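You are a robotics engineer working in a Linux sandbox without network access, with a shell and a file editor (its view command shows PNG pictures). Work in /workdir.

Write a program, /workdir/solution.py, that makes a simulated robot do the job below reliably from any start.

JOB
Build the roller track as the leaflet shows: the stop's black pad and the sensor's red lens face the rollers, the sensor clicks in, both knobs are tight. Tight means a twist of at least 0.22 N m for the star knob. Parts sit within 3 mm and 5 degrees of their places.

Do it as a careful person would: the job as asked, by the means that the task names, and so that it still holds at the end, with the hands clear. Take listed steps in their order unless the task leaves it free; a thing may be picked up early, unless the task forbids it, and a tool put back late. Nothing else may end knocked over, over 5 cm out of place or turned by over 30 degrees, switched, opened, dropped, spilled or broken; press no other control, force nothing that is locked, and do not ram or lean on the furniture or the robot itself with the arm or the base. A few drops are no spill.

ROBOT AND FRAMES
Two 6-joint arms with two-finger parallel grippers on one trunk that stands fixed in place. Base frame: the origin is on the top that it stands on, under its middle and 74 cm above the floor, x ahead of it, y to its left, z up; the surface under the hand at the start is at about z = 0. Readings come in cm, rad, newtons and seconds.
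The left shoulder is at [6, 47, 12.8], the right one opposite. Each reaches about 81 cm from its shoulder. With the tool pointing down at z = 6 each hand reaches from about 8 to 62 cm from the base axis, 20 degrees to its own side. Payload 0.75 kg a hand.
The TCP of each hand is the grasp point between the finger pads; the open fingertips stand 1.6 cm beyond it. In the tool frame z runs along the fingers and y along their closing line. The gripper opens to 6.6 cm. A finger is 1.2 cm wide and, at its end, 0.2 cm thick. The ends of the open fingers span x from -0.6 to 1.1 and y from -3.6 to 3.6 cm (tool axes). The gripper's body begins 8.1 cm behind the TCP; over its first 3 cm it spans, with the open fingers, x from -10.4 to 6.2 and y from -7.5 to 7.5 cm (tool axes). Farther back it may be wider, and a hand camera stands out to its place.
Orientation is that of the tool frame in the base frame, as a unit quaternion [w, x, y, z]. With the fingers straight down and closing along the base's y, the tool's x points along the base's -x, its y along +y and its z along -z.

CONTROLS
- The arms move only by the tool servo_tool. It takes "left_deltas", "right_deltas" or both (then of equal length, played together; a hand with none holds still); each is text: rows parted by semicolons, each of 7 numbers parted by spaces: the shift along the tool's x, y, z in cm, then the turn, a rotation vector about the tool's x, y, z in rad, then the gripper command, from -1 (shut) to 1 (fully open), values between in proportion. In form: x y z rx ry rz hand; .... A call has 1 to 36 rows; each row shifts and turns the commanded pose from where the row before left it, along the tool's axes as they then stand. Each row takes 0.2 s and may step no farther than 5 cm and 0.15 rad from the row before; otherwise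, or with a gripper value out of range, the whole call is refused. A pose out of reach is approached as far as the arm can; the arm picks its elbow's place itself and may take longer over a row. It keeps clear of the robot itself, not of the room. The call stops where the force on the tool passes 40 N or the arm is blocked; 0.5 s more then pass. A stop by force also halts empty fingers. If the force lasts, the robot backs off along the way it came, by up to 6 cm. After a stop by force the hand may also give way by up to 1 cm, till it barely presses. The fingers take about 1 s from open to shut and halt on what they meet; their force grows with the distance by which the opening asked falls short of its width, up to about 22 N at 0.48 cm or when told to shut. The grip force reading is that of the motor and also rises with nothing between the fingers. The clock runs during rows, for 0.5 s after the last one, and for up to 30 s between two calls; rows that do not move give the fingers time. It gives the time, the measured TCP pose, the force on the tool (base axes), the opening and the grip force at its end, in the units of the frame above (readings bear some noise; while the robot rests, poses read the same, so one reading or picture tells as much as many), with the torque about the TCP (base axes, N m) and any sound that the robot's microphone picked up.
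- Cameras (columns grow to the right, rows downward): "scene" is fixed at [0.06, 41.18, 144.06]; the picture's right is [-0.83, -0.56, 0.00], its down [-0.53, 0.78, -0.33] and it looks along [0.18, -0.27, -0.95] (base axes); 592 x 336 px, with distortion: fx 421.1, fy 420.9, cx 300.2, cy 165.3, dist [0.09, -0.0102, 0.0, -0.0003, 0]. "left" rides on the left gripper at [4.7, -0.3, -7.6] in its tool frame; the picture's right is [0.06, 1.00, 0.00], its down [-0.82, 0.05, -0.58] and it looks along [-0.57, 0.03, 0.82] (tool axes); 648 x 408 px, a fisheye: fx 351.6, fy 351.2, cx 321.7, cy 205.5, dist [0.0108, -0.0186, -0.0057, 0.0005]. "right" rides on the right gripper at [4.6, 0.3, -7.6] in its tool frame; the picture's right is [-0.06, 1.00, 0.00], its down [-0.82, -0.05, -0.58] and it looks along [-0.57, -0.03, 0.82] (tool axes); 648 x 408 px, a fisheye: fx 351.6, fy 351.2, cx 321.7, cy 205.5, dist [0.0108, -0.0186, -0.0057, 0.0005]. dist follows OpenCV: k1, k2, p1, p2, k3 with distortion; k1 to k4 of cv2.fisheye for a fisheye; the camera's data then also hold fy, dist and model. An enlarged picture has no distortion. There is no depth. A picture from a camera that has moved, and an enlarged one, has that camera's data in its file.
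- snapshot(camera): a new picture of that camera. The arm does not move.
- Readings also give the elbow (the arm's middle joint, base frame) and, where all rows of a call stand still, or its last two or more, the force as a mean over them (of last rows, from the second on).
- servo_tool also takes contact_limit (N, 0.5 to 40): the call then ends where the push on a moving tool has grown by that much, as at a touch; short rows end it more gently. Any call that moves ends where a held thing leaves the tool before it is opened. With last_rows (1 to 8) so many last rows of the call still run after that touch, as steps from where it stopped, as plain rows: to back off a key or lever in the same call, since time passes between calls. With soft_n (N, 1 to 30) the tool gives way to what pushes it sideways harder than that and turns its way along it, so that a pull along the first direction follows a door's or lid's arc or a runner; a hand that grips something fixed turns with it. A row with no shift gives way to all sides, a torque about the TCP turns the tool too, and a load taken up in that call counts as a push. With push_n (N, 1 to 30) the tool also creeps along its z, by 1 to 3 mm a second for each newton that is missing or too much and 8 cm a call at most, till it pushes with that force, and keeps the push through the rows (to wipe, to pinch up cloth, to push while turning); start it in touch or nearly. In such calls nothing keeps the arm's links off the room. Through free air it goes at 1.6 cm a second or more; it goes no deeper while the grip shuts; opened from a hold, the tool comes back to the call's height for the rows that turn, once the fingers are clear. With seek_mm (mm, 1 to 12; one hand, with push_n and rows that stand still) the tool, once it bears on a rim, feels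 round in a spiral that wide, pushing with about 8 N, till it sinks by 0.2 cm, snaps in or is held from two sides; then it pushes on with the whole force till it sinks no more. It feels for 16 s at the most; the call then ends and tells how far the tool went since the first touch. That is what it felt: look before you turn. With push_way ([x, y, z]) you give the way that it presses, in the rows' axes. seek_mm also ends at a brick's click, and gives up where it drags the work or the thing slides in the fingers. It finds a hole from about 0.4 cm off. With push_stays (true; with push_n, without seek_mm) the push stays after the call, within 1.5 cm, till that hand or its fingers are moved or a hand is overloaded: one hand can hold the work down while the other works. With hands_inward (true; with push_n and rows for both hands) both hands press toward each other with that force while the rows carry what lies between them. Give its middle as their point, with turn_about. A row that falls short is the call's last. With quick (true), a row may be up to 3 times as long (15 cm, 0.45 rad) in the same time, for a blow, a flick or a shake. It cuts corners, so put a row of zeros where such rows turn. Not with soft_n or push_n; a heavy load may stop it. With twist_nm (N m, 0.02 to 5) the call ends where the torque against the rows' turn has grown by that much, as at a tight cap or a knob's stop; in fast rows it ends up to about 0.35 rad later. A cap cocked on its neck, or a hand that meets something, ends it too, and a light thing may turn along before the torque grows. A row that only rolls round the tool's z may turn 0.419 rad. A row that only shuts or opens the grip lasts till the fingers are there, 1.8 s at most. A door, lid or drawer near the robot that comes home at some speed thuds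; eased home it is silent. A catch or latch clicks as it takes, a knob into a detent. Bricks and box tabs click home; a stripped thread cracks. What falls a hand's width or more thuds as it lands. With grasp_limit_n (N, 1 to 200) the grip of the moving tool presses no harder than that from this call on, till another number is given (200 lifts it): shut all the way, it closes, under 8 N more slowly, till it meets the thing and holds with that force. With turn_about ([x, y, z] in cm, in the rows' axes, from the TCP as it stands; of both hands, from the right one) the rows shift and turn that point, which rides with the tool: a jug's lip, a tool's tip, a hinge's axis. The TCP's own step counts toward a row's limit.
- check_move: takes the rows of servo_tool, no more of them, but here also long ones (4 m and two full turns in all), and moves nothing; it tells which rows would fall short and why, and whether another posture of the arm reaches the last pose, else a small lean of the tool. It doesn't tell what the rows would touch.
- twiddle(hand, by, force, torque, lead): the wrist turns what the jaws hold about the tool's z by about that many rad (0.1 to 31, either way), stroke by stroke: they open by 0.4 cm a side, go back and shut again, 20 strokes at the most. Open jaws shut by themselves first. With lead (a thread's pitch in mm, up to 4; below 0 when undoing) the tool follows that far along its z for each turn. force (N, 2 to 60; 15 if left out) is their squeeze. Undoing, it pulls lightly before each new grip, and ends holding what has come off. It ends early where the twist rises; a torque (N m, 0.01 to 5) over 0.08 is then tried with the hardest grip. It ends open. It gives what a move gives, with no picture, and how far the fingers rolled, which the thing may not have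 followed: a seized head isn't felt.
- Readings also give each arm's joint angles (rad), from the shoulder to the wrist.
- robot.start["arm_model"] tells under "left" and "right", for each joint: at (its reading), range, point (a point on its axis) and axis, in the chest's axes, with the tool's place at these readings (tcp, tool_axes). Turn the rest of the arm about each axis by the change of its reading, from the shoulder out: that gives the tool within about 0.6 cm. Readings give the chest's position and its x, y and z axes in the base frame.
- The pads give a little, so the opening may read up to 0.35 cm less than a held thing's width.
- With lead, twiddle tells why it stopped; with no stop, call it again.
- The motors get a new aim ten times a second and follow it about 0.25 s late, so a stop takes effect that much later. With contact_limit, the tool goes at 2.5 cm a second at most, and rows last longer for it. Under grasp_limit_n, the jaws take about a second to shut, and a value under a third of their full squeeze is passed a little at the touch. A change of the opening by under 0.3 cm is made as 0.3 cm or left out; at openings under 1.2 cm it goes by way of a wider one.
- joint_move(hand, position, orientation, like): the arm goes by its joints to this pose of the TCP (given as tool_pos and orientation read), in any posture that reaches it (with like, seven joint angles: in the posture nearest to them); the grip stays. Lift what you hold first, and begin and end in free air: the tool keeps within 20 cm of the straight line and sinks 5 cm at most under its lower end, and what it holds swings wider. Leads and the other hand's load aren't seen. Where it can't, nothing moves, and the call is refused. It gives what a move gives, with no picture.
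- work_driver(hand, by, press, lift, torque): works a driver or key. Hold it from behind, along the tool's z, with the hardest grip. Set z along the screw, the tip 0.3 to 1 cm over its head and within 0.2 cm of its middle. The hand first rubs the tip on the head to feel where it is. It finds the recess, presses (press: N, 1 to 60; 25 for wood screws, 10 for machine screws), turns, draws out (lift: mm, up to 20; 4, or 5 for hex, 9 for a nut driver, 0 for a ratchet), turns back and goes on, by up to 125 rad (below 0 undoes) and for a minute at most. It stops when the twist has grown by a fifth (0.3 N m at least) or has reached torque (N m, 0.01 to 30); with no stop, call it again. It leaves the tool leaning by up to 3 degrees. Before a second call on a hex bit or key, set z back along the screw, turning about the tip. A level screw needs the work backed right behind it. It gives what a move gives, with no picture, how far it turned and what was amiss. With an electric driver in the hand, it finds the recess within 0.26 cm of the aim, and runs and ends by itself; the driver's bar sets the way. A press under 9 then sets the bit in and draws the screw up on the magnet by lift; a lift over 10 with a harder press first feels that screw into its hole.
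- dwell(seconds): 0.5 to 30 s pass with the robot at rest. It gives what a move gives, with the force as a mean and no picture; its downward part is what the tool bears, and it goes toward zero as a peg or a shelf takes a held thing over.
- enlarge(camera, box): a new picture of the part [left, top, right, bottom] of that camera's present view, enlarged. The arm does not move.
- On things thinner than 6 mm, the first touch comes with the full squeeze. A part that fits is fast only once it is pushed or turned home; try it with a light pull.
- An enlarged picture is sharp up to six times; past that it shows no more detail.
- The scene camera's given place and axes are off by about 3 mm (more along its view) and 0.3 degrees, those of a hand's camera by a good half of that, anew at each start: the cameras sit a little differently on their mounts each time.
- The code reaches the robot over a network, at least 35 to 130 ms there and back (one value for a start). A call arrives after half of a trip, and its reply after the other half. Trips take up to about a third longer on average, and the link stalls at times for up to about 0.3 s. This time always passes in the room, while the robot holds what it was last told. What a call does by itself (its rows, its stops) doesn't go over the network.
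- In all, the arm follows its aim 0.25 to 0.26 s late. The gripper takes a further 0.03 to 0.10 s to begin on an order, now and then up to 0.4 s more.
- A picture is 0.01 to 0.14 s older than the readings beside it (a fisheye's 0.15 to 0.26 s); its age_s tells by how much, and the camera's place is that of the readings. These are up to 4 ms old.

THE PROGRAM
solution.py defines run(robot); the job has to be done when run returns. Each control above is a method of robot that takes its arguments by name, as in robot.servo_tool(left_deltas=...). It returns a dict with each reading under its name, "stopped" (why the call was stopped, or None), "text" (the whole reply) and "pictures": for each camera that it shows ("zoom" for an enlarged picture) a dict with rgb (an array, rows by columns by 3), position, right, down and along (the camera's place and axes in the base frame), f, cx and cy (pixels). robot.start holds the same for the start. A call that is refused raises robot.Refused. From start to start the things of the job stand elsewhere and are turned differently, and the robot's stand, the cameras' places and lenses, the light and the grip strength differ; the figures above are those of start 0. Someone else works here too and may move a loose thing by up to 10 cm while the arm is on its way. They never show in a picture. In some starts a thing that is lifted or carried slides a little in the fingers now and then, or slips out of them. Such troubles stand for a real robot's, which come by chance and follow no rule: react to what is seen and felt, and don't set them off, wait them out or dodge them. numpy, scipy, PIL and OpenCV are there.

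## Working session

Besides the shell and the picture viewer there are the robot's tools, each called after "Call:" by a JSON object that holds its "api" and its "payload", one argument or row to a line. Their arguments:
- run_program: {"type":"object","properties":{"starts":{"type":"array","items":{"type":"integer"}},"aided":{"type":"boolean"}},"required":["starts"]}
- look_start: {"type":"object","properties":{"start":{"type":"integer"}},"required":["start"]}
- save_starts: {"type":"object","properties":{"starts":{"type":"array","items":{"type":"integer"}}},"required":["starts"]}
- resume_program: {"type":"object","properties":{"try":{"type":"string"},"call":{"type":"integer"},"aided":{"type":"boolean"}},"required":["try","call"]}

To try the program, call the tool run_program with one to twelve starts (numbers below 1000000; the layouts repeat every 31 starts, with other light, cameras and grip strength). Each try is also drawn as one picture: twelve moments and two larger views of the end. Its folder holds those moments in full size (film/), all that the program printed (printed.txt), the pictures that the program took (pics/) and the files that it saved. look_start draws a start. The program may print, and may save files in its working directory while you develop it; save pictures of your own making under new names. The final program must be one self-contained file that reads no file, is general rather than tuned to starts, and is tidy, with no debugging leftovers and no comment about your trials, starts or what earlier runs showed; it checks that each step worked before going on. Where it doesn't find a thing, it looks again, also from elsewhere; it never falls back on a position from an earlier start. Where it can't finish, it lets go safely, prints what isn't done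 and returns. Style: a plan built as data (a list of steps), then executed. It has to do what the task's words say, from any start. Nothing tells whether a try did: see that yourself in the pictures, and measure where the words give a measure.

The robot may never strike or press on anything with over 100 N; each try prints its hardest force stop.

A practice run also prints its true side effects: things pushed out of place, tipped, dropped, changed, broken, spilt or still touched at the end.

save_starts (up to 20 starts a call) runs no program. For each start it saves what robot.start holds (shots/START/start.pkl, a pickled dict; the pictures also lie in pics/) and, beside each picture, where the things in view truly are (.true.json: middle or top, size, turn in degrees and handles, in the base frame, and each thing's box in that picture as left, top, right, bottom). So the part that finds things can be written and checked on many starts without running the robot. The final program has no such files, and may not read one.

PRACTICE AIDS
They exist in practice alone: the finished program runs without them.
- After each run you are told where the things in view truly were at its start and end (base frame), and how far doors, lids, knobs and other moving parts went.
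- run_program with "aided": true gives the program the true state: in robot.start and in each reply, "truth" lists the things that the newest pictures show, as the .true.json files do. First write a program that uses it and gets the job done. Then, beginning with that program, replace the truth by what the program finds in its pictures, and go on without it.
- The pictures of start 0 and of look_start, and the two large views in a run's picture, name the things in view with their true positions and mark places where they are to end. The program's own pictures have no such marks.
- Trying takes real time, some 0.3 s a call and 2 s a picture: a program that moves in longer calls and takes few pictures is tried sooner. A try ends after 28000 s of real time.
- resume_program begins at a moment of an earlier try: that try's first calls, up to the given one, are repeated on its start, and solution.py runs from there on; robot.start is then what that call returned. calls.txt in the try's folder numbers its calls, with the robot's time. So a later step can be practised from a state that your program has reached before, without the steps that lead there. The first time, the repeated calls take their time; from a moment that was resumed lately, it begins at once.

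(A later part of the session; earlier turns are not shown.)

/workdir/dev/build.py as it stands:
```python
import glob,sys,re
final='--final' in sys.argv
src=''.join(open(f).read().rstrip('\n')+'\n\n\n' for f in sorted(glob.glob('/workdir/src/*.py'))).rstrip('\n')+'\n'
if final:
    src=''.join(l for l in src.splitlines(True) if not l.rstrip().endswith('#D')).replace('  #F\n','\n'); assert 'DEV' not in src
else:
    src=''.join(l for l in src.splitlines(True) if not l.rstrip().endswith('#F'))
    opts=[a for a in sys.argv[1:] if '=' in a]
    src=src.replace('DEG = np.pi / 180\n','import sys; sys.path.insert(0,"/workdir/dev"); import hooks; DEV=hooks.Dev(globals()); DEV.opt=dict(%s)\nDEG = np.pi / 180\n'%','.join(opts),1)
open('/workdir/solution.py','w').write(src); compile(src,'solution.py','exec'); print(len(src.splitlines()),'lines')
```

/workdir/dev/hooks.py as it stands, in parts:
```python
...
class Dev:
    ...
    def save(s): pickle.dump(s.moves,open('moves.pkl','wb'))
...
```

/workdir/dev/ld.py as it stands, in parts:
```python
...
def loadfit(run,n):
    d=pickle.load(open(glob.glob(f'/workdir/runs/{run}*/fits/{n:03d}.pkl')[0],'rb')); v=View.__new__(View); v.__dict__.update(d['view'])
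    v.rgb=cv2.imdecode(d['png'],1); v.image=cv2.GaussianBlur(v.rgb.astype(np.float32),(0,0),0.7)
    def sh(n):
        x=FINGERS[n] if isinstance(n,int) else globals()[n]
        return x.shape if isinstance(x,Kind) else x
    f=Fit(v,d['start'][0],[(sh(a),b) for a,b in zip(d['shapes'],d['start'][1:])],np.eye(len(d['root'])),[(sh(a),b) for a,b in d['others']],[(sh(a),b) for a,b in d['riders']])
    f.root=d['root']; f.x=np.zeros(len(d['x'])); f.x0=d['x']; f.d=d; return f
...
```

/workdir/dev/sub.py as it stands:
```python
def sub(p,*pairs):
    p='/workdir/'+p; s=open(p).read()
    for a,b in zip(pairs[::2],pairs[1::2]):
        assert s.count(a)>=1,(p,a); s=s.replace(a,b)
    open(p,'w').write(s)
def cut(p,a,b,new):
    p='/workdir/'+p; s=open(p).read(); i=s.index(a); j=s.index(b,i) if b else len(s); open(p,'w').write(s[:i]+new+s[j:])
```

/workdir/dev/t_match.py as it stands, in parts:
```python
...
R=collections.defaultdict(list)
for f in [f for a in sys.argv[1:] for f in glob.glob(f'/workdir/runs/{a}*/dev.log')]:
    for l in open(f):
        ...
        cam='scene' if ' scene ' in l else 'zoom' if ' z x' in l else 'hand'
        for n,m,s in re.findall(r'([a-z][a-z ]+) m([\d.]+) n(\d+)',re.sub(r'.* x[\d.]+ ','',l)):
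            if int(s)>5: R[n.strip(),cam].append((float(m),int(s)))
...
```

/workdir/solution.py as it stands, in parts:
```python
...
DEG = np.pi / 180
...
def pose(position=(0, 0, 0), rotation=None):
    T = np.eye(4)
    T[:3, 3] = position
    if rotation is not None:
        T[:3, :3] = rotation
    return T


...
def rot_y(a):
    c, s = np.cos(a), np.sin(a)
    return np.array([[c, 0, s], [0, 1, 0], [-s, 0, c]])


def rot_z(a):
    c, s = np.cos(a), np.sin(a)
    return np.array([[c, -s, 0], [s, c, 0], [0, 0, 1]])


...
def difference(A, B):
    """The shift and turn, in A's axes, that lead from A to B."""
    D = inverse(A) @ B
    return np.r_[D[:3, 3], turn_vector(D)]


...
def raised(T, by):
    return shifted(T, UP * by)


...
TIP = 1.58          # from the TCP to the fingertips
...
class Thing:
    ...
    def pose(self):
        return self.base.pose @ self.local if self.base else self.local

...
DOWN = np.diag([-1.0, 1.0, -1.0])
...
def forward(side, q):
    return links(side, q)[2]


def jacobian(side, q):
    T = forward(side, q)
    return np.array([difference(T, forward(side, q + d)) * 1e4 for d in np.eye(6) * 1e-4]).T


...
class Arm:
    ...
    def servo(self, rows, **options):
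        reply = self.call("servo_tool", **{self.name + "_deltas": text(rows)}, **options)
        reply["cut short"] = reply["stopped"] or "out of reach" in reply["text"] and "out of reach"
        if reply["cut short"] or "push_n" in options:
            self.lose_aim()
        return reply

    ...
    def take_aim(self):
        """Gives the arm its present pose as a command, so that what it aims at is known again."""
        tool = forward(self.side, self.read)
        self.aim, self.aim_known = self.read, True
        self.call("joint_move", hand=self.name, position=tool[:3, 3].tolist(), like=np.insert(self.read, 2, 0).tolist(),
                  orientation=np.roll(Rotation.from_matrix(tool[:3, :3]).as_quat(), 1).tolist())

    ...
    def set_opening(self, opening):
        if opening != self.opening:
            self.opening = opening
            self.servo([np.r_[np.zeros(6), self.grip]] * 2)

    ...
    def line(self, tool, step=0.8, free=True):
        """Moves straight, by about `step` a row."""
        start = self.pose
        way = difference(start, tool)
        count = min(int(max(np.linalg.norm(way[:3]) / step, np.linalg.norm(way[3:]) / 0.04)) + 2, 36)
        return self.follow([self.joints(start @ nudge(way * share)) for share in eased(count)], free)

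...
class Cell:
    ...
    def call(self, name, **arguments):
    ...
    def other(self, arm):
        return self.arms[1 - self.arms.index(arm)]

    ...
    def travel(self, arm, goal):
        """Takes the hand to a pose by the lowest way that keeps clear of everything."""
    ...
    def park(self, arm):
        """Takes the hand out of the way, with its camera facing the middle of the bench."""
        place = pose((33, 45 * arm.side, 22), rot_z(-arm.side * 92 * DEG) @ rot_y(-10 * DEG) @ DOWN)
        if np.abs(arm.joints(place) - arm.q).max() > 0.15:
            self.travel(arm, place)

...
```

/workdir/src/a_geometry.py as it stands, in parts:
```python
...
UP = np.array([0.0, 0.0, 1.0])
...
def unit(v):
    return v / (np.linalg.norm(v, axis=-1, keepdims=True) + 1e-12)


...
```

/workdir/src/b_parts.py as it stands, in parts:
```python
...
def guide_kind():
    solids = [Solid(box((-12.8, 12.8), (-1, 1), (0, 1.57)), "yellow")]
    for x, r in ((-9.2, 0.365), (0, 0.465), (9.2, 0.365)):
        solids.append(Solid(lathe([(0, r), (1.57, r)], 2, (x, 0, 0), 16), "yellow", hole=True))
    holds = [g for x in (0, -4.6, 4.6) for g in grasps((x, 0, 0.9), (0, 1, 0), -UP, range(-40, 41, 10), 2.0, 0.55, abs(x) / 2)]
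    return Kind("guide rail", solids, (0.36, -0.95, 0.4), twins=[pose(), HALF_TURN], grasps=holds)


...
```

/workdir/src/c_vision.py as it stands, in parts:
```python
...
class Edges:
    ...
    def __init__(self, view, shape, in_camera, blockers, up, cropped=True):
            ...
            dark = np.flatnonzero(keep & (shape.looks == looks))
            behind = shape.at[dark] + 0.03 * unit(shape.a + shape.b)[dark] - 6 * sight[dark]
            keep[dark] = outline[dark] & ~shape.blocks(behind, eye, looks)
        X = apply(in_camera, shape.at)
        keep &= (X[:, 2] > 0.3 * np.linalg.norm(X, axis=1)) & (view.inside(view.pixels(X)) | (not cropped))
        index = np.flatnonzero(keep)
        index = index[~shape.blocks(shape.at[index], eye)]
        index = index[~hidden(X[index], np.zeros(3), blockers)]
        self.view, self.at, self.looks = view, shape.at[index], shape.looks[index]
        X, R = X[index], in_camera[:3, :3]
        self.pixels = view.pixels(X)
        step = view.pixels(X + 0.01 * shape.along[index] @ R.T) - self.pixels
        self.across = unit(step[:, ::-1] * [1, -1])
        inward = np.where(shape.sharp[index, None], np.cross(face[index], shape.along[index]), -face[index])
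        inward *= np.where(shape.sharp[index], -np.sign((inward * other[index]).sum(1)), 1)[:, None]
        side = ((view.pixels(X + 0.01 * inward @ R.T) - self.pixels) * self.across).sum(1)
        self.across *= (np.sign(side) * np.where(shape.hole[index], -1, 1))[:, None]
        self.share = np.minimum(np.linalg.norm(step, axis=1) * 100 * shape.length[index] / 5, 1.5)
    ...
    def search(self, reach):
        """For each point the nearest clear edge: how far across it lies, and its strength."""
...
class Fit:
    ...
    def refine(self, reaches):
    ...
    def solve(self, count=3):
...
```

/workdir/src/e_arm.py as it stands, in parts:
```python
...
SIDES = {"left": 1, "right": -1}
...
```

Call:
{"api": "run_program", "payload": {
  "starts": [13,0,4],
  "aided": true
}}

```text
start 13: the program ran to its end; ended at 309 s after 164 calls; force stops 0; side effects: none; picture: runs/022_start13/film.png
truly, at the start (base frame, cm): track frame middle [28.2, -3.0, 3.2], turned -174.0 degrees; steel roller middle [33.0, 31.4, 2.2], turned -96.0 degrees; steel roller middle [29.0, -24.8, 2.2], turned -94.0 degrees; steel roller middle [31.8, 20.3, 2.2], turned -96.0 degrees; steel roller middle [28.3, -36.0, 2.2], turned -94.0 degrees; brake roller middle [32.4, 25.9, 2.2], turned -96.0 degrees; brake roller middle [28.7, -30.4, 2.2], turned -94.0 degrees; end stop middle [40.7, -54.0, 2.5], turned -121.0 degrees; guide rail middle [53.9, 23.7, 0.8], turned -80.0 degrees; guide rail middle [52.0, -6.2, 0.8], turned -78.0 degrees; star knob middle [43.2, 47.4, 1.3], turned -120.0 degrees; star knob middle [28.5, 47.2, 1.3], turned -37.0 degrees; photo sensor middle [64.3, -31.1, 1.0], turned -50.0 degrees; roller cradle middle [28.7, -30.5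, 1.3], turned -94.0 degrees; roller cradle middle [32.4, 25.8, 1.3], turned -96.0 degrees; leaflet middle [69.3, -3.3, 13.3], turned -89.0 degrees
truly, at the end (base frame, cm): track frame middle [28.2, -3.0, 3.2], turned -174.0 degrees; steel roller middle [33.0, 31.4, 2.2], turned -96.0 degrees; steel roller middle [29.0, -24.8, 2.2], turned -94.0 degrees; steel roller middle [31.8, 20.3, 2.2], turned -96.0 degrees; steel roller middle [28.3, -36.0, 2.2], turned -94.0 degrees; brake roller middle [32.4, 25.9, 2.2], turned -96.0 degrees; brake roller middle [28.7, -30.4, 2.2], turned -94.0 degrees; end stop middle [40.7, -54.0, 2.5], turned -121.0 degrees; guide rail middle [53.9, 23.7, 0.8], turned -80.0 degrees; guide rail middle [52.0, -6.2, 0.8], turned -78.0 degrees; star knob middle [43.2, 47.4, 1.3], turned -120.0 degrees; star knob middle [28.5, 47.2, 1.3], turned -37.0 degrees; photo sensor middle [64.3, -31.1, 1.0], turned -50.0 degrees; roller cradle middle [28.7, -30.5, 1.3], turned -94.0 degrees; roller cradle middle [32.4, 25.8, 1.3], turned -96.0 degrees
[(np.float64(-21.5), np.float64(-0.65)), (np.float64(-23.1), np.float64(-0.31)), (np.float64(-107.7), np.float64(-0.88)), (np.float64(-17.3), np.float64(-0.39)), (np.float64(-8.3), np.float64(-0.05)), (np.float64(-7.3), np.float64(-0.76))]
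[0.16 0.37 0.93 0.14 0.38 0.06] [0.33 0.33 0.48 0.21 0.18 0.36]
[(np.float64(-19.6), np.float64(-0.45)), (np.float64(-26.9), np.float64(-0.39)), (np.float64(-108.4), np.float64(-0.9)), (np.float64(-31.2), np.float64(-0.58)), (np.float64(-22.2), np.float64(-0.14)), (np.float64(-9.2), np.float64(-0.77))]
[0.2  0.39 0.96 0.17 0.36 0.05] [0.32 0.35 0.49 0.21 0.17 0.29]

start 0: the program ran to its end; ended at 304 s after 164 calls; force stops 0; side effects: none; picture: runs/022_start0/film.png
truly, at the start (base frame, cm): track frame middle [28.9, 3.7, 3.2], turned -82.0 degrees; steel roller middle [34.7, 38.3, 2.2], turned -90.0 degrees; steel roller middle [27.3, -21.6, 2.2], turned -93.0 degrees; steel roller middle [34.8, 27.1, 2.2], turned -90.0 degrees; steel roller middle [26.7, -32.8, 2.2], turned -93.0 degrees; brake roller middle [34.7, 32.7, 2.2], turned -90.0 degrees; brake roller middle [27.0, -27.2, 2.2], turned -93.0 degrees; end stop middle [35.2, -46.7, 2.5], turned -100.0 degrees; guide rail middle [51.5, 26.4, 0.8], turned 87.0 degrees; guide rail middle [56.5, -8.9, 0.8], turned -91.0 degrees; star knob middle [34.2, 46.4, 1.3], turned -68.0 degrees; star knob middle [30.8, 53.0, 1.3], turned -79.0 degrees; photo sensor middle [65.7, -26.2, 1.0], turned -32.0 degrees; roller cradle middle [27.0, -27.3, 1.3], turned -93.0 degrees; roller cradle middle [34.7, 32.6, 1.3], turned -90.0 degrees; leaflet middle [69.5, 3.7, 13.3], turned -90.0 degrees
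truly, at the end (base frame, cm): track frame middle [28.9, 3.7, 3.2], turned -82.0 degrees; steel roller middle [34.7, 38.3, 2.2], turned -90.0 degrees; steel roller middle [27.3, -21.6, 2.2], turned -93.0 degrees; steel roller middle [34.8, 27.1, 2.2], turned -90.0 degrees; steel roller middle [26.7, -32.8, 2.2], turned -93.0 degrees; brake roller middle [34.7, 32.7, 2.2], turned -90.0 degrees; brake roller middle [27.0, -27.2, 2.2], turned -93.0 degrees; end stop middle [35.2, -46.7, 2.5], turned -100.0 degrees; guide rail middle [51.5, 26.4, 0.8], turned 87.0 degrees; guide rail middle [56.5, -8.9, 0.8], turned -91.0 degrees; star knob middle [34.2, 46.4, 1.3], turned -68.0 degrees; star knob middle [30.8, 53.0, 1.3], turned -79.0 degrees; photo sensor middle [65.7, -26.2, 1.0], turned -32.0 degrees; roller cradle middle [34.7, 32.6, 1.3], turned -90.0 degrees; roller cradle middle [27.0, -27.3, 1.3], turned -93.0 degrees
[(np.float64(-24.9), np.float64(-0.61)), (np.float64(-25.4), np.float64(-0.41)), (np.float64(-107.4), np.float64(-0.88)), (np.float64(-18.2), np.float64(-0.35)), (np.float64(-7.8), np.float64(-0.06)), (np.float64(-6.2), np.float64(-0.69))]
[0.16 0.32 0.87 0.15 0.36 0.04] [0.29 0.35 0.44 0.2  0.21 0.25]
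[(np.float64(-20.8), np.float64(-0.61)), (np.float64(-15.0), np.float64(-0.26)), (np.float64(-114.0), np.float64(-0.86)), (np.float64(-28.1), np.float64(-0.53)), (np.float64(-24.8), np.float64(-0.17)), (np.float64(-8.8), np.float64(-0.81))]
[0.17 0.33 0.94 0.17 0.39 0.05] [0.36 0.35 0.43 0.21 0.19 0.32]

start 4: the program ran to its end; ended at 301 s after 164 calls; force stops 0; side effects: none; picture: runs/022_start4/film.png
truly, at the start (base frame, cm): track frame middle [27.4, -6.7, 3.2], turned -162.0 degrees; steel roller middle [23.0, 27.3, 2.2], turned -90.0 degrees; steel roller middle [35.2, -31.7, 2.2], turned -83.0 degrees; steel roller middle [22.9, 16.1, 2.2], turned -90.0 degrees; steel roller middle [36.5, -42.9, 2.2], turned -83.0 degrees; brake roller middle [22.9, 21.7, 2.2], turned -90.0 degrees; brake roller middle [35.8, -37.3, 2.2], turned -83.0 degrees; end stop middle [30.6, -55.2, 2.5], turned 78.0 degrees; guide rail middle [54.0, 15.2, 0.8], turned -86.0 degrees; guide rail middle [53.3, -24.8, 0.8], turned -85.0 degrees; star knob middle [48.6, 42.8, 1.3], turned 67.0 degrees; star knob middle [38.5, 41.8, 1.3], turned 121.0 degrees; photo sensor middle [64.5, -35.4, 1.0], turned -84.0 degrees; roller cradle middle [35.8, -37.4, 1.3], turned -83.0 degrees; roller cradle middle [22.9, 21.6, 1.3], turned -90.0 degrees
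truly, at the end (base frame, cm): track frame middle [27.4, -6.7, 3.2], turned -162.0 degrees; steel roller middle [23.0, 27.3, 2.2], turned -90.0 degrees; steel roller middle [35.2, -31.7, 2.2], turned -83.0 degrees; steel roller middle [22.9, 16.1, 2.2], turned -90.0 degrees; steel roller middle [36.5, -42.9, 2.2], turned -83.0 degrees; brake roller middle [22.9, 21.7, 2.2], turned -90.0 degrees; brake roller middle [35.8, -37.3, 2.2], turned -83.0 degrees; end stop middle [30.6, -55.2, 2.5], turned 78.0 degrees; guide rail middle [54.0, 15.2, 0.8], turned -86.0 degrees; guide rail middle [53.3, -24.8, 0.8], turned -85.0 degrees; star knob middle [48.6, 42.8, 1.3], turned 67.0 degrees; star knob middle [38.5, 41.8, 1.3], turned 121.0 degrees; photo sensor middle [64.5, -35.4, 1.0], turned -84.0 degrees; roller cradle middle [35.8, -37.4, 1.3], turned -83.0 degrees; roller cradle middle [22.9, 21.6, 1.3], turned -90.0 degrees
[(np.float64(-26.9), np.float64(-0.64)), (np.float64(-19.6), np.float64(-0.32)), (np.float64(-93.8), np.float64(-0.74)), (np.float64(-21.4), np.float64(-0.39)), (np.float64(-20.4), np.float64(-0.12)), (np.float64(-5.0), np.float64(-0.59))]
[0.17 0.29 0.82 0.15 0.37 0.03] [0.3  0.31 0.41 0.18 0.15 0.27]
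[(np.float64(-24.7), np.float64(-0.55)), (np.float64(-31.5), np.float64(-0.45)), (np.float64(-107.4), np.float64(-0.89)), (np.float64(-16.2), np.float64(-0.38)), (np.float64(-17.4), np.float64(-0.11)), (np.float64(-4.1), np.float64(-0.55))]
[0.19 0.4  0.95 0.14 0.37 0.04] [0.28 0.37 0.47 0.22 0.18 0.32]
```

```bash
cd /workdir && python3 dev/build.py && cat >> solution.py <<'E'

def run(robot):
    cell=Cell(robot); rng=np.random.default_rng(0); D=[]
    for arm in cell.arms:
        arm.take_aim(); arm.set_opening(0)
    for arm,xy,tilt in ((cell.arms[0],(30,-1),0),(cell.arms[1],(14,-20),20),(cell.arms[0],(14,18),-15)):
        cell.park(cell.other(arm))
        T=pose((*xy,0),rot_z(-arm.side*1.2)@rot_y(tilt*DEG)@DOWN)@pose((0,0,-TIP))
        cell.travel(arm,raised(T,12)); arm.line(raised(T,1)); arm.line(raised(T,-1.2),0.3,free=False); a0=arm.aim
        for k in range(16):
            a=a0+rng.uniform(-1,1,6)*(.012,.006,.01,.02,.02,.02)
            arm.servo([np.r_[difference(forward(arm.side,arm.aim),forward(arm.side,a)),-1]]); arm.aim=a; cell.call('dwell',seconds=0.5)
            if not arm.aim_known: break
            Tr=forward(arm.side,arm.read); J=np.kron(np.eye(2),Tr[:3,:3])@jacobian(arm.side,arm.read)
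            D.append(np.r_[arm.aim-arm.read,J.T@np.r_[arm.force/100,arm.torque]]); print(np.degrees(D[-1][:6]),D[-1][6:],arm.force)
        arm.line(raised(T,12),free=False); arm.take_aim()
    D=np.array(D); np.save('k.npy',D)
    print([(float(round(np.polyfit(D[:,j],D[:,6+j],1)[0],1)),float(round(np.corrcoef(D[:,j],D[:,6+j])[0,1],2))) for j in range(6)])
E
```

```text
1898 lines
```

Call:
{"api": "run_program", "payload": {
  "starts": [13],
  "aided": true
}}

```text
start 13: the program ran to its end; ended at 100 s after 58 calls; force stops 2, the hardest at 57 N; side effects: none; picture: runs/023_start13/film.png
truly, at the start (base frame, cm): track frame middle [28.2, -3.0, 3.2], turned -174.0 degrees; steel roller middle [33.0, 31.4, 2.2], turned -96.0 degrees; steel roller middle [29.0, -24.8, 2.2], turned -94.0 degrees; steel roller middle [31.8, 20.3, 2.2], turned -96.0 degrees; steel roller middle [28.3, -36.0, 2.2], turned -94.0 degrees; brake roller middle [32.4, 25.9, 2.2], turned -96.0 degrees; brake roller middle [28.7, -30.4, 2.2], turned -94.0 degrees; end stop middle [40.7, -54.0, 2.5], turned -121.0 degrees; guide rail middle [53.9, 23.7, 0.8], turned -80.0 degrees; guide rail middle [52.0, -6.2, 0.8], turned -78.0 degrees; star knob middle [43.2, 47.4, 1.3], turned -120.0 degrees; star knob middle [28.5, 47.2, 1.3], turned -37.0 degrees; photo sensor middle [64.3, -31.1, 1.0], turned -50.0 degrees; roller cradle middle [28.7, -30.5, 1.3], turned -94.0 degrees; roller cradle middle [32.4, 25.8, 1.3], turned -96.0 degrees; leaflet middle [69.3, -3.3, 13.3], turned -89.0 degrees
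truly, at the end (base frame, cm): track frame middle [28.2, -3.0, 3.2], turned -174.0 degrees; steel roller middle [33.0, 31.4, 2.2], turned -96.0 degrees; steel roller middle [29.0, -24.8, 2.2], turned -94.0 degrees; steel roller middle [31.8, 20.3, 2.2], turned -96.0 degrees; steel roller middle [28.3, -36.0, 2.2], turned -94.0 degrees; brake roller middle [32.4, 25.9, 2.2], turned -96.0 degrees; brake roller middle [28.7, -30.4, 2.2], turned -94.0 degrees; end stop middle [40.7, -54.0, 2.5], turned -121.0 degrees; guide rail middle [53.9, 23.7, 0.8], turned -80.0 degrees; guide rail middle [52.0, -6.2, 0.8], turned -78.0 degrees; star knob middle [43.2, 47.4, 1.3], turned -120.0 degrees; star knob middle [28.5, 47.2, 1.3], turned -37.0 degrees; photo sensor middle [64.3, -31.1, 1.0], turned -50.0 degrees; roller cradle middle [32.4, 25.8, 1.3], turned -96.0 degrees; roller cradle middle [28.7, -30.5, 1.3], turned -94.0 degrees
[-0.09  0.49 -0.06 -0.42 -1.22  0.78] [ 0.51 -7.55 -2.73  0.23  1.37 -0.01] [-3.   3.9 15.9]
[ 0.37  1.    0.14  0.36 -0.83 -0.39] [-0.47 -8.54 -3.81 -0.18  0.91  0.03] [-0.3  2.5 17.3]
[ 0.25  0.52  0.39 -0.16 -0.73  0.33] [-0.07 -7.27 -2.63  0.02  1.14 -0.  ] [-2.2  4.7 14.9]
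[-0.52  0.75 -0.34 -0.27 -1.25  0.4 ] [ 0.9  -7.16 -0.86  0.34  2.72 -0.01] [-7.  10.3 16.5]
[ 0.4   0.84  0.5   0.47 -0.92  0.29] [-0.47 -9.51 -4.31 -0.22  0.91 -0.07] [-0.2  2.7 19.1]
[ 0.41  0.73 -0.26  0.12 -1.52 -0.49] [-0.12 -6.79  0.49  0.05  3.69  0.07] [-7.7 15.6 16.8]
[ 0.09  1.09  0.65 -0.63 -1.42 -0.18] [  0.03 -10.31  -3.46   0.19   2.03   0.16] [-3.9  7.  21.8]
[ 0.37  0.69  0.03  0.27 -2.2   0.46] [-0.64 -7.98 -1.05 -0.34  3.03 -0.09] [-4.6 12.3 18.5]
[-0.55  0.81  0.93 -0.71 -1.21 -0.38] [ 1.25 -8.84 -2.54  0.71  1.97  0.23] [-6.6  7.  18.7]
[-0.05  0.47  0.27  0.18 -2.38 -0.28] [ 0.1  -8.09 -1.2   0.05  3.04  0.05] [-5.8 11.  18.8]
[ 0.05  0.65 -0.4  -0.31 -1.75  0.57] [-0.28 -8.07 -1.9  -0.09  2.45 -0.02] [-3.6  8.5 18.2]
[-0.42  1.19 -0.12 -0.87 -0.98  0.41] [ 0.91 -8.8  -2.69  0.44  1.98  0.02] [-5.1  6.3 18.9]
[-0.11  1.2   0.04 -0.09 -1.    0.28] [ 0.3  -9.26 -2.1   0.17  2.61 -0.06] [-5.7 10.4 20.3]
[ 0.59  0.86  0.33  0.08 -1.21 -0.2 ] [-0.5  -9.28 -3.61 -0.14  1.41  0.  ] [-1.4  4.9 19.2]
[ 0.2   1.14  0.08  0.22 -1.94 -0.22] [-0.38 -9.89 -2.86 -0.11  2.48  0.03] [-3.5  8.5 21.7]
[ 0.92  0.99 -0.13  0.04 -0.59  0.3 ] [-0.78 -7.55 -1.07 -0.23  2.68 -0.06] [-4.2 11.9 17.1]
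[(-80.1, -0.93), (-157.9, -0.65), (-113.3, -0.57), (-33.2, -0.82), (-52.5, -0.58), (-7.9, -0.65)]
```

```bash
cd /workdir && cat > /tmp/t.py <<'E'
exec(open('/workdir/dev/ld.py').read())
for K in ((80,300,150,33,80,8),(80,200,110,33,60,8),(80,160,110,33,55,8),(80,330,200,33,100,8)):
  K=np.array(K,float); print(K)
  for run,call,name in (('021_start0',399,'right'),('021_start6',333,'left'),('021_start13',299,'right'),('021_start15',321,'right')):
    M=[m for m in pickle.load(open(f'runs/{run}/moves.pkl','rb')) if m[-1]==call][0]; s=SIDES[M[0]]; q=M[2]; T=forward(s,q)
    J=np.kron(np.eye(2),T[:3,:3])@jacobian(s,q); Jv=(J[:3]+np.cross(J[3:].T,T[:3,2]*2).T)/100; C=Jv/K@Jv.T
    F=np.linalg.solve(C,UP); print('  ',run,F/F[2]*22,'k %.0f'%(F[2]/100),'way',unit(C@-UP),'free k %.0f'%(.01/C[2,2]))
E
python3 /tmp/t.py
```

```text
[ 80. 300. 150.  33.  80.   8.]
   021_start0 [-8.95 -9.98 22.  ] k 8 way [-0.23 -0.28 -0.93] free k 6
   021_start6 [-9.68  7.21 22.  ] k 12 way [-0.42  0.3  -0.86] free k 8
   021_start13 [ -5.26 -19.83  22.  ] k 34 way [-0.35 -0.54 -0.76] free k 9
   021_start15 [-2.02 -5.13 22.  ] k 10 way [ 0.08 -0.37 -0.93] free k 9
[ 80. 200. 110.  33.  60.   8.]
   021_start0 [ -9.27 -10.32  22.  ] k 6 way [-0.23 -0.26 -0.94] free k 4
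   021_start6 [-9.93  7.39 22.  ] k 8 way [-0.4   0.29 -0.87] free k 6
   021_start13 [ -4.83 -20.56  22.  ] k 24 way [-0.34 -0.53 -0.78] free k 6
   021_start15 [-2.03 -4.99 22.  ] k 7 way [ 0.02 -0.29 -0.96] free k 7
[ 80. 160. 110.  33.  55.   8.]
   021_start0 [ -9.3  -10.36  22.  ] k 5 way [-0.21 -0.24 -0.95] free k 4
   021_start6 [-9.94  7.4  22.  ] k 7 way [-0.37  0.27 -0.89] free k 5
   021_start13 [ -4.77 -21.    22.  ] k 21 way [-0.32 -0.52 -0.79] free k 6
   021_start15 [-1.98 -4.89 22.  ] k 6 way [ 0.01 -0.26 -0.97] free k 6
[ 80. 330. 200.  33. 100.   8.]
   021_start0 [ -9.   -10.03  22.  ] k 9 way [-0.22 -0.26 -0.94] free k 7
   021_start6 [-9.7   7.23 22.  ] k 14 way [-0.4   0.27 -0.88] free k 10
   021_start13 [ -5.66 -19.56  22.  ] k 39 way [-0.34 -0.54 -0.77] free k 10
   021_start15 [-2.4  -5.51 22.  ] k 11 way [ 0.11 -0.4  -0.91] free k 10
```

```bash
cd /workdir && python3 - <<'E'
exec(open('dev/sub.py').read())
# --- vision: inner edges of coloured parts have no fixed sense; holes are darker
sub('src/c_vision.py','''        self.view, self.at, self.looks = view, shape.at[index], shape.looks[index]
''','''        looks = np.where(~outline & np.isin(shape.looks, ("yellow", "red", "blue")), "any", shape.looks)
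        self.view, self.at, self.looks = view, shape.at[index], looks[index]
''')
sub('src/b_parts.py','16), "yellow", hole=True)','16), "top", hole=True)')
E
cat > /tmp/t.py <<'E'
exec(open('/workdir/dev/ld.py').read())
import re,collections
R=collections.defaultdict(list)
for d in sorted(glob.glob('runs/021*')):
    for l in open(d+'/dev.log'):
        m=re.search(r'fit#(\d+)',l)
        if not m or ' no ' in l or not re.search('guide|sensor|stop',l): continue
        f=loadfit(d[5:]+'/../'+d[5:],int(m[1])) if 0 else None
        p=f'{d}/fits/{int(m[1]):03d}.pkl'; g=glob.glob; glob.glob=lambda x:[p]; f=loadfit('',0); glob.glob=g
        f.x=f.x0; f.refine((2.5,2.5)); old=re.findall(r'([a-z][a-z ]+) m([\d.]+) n(\d+)',re.sub(r'.* x[\d.]+ ','',l))
        for (n,mm,s),new in zip(old,f.match):
            if int(s)>5 and re.search('guide|sensor|stop',n): R[n.strip()].append((float(mm),new))
for k,a in R.items(): a=np.array(a); print(k,len(a),np.percentile(a,[0,5,15,50],axis=0).T)
E
python3 /tmp/t.py
```

```text
guide rail 117 [[0.39 0.49 0.66 0.9 ]
 [0.85 0.89 0.94 0.96]]
end stop 36 [[0.66 0.69 0.78 0.94]
 [0.72 0.74 0.84 0.94]]
sensor 62 [[0.18 0.36 0.62 0.86]
 [0.18 0.39 0.69 0.89]]
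```

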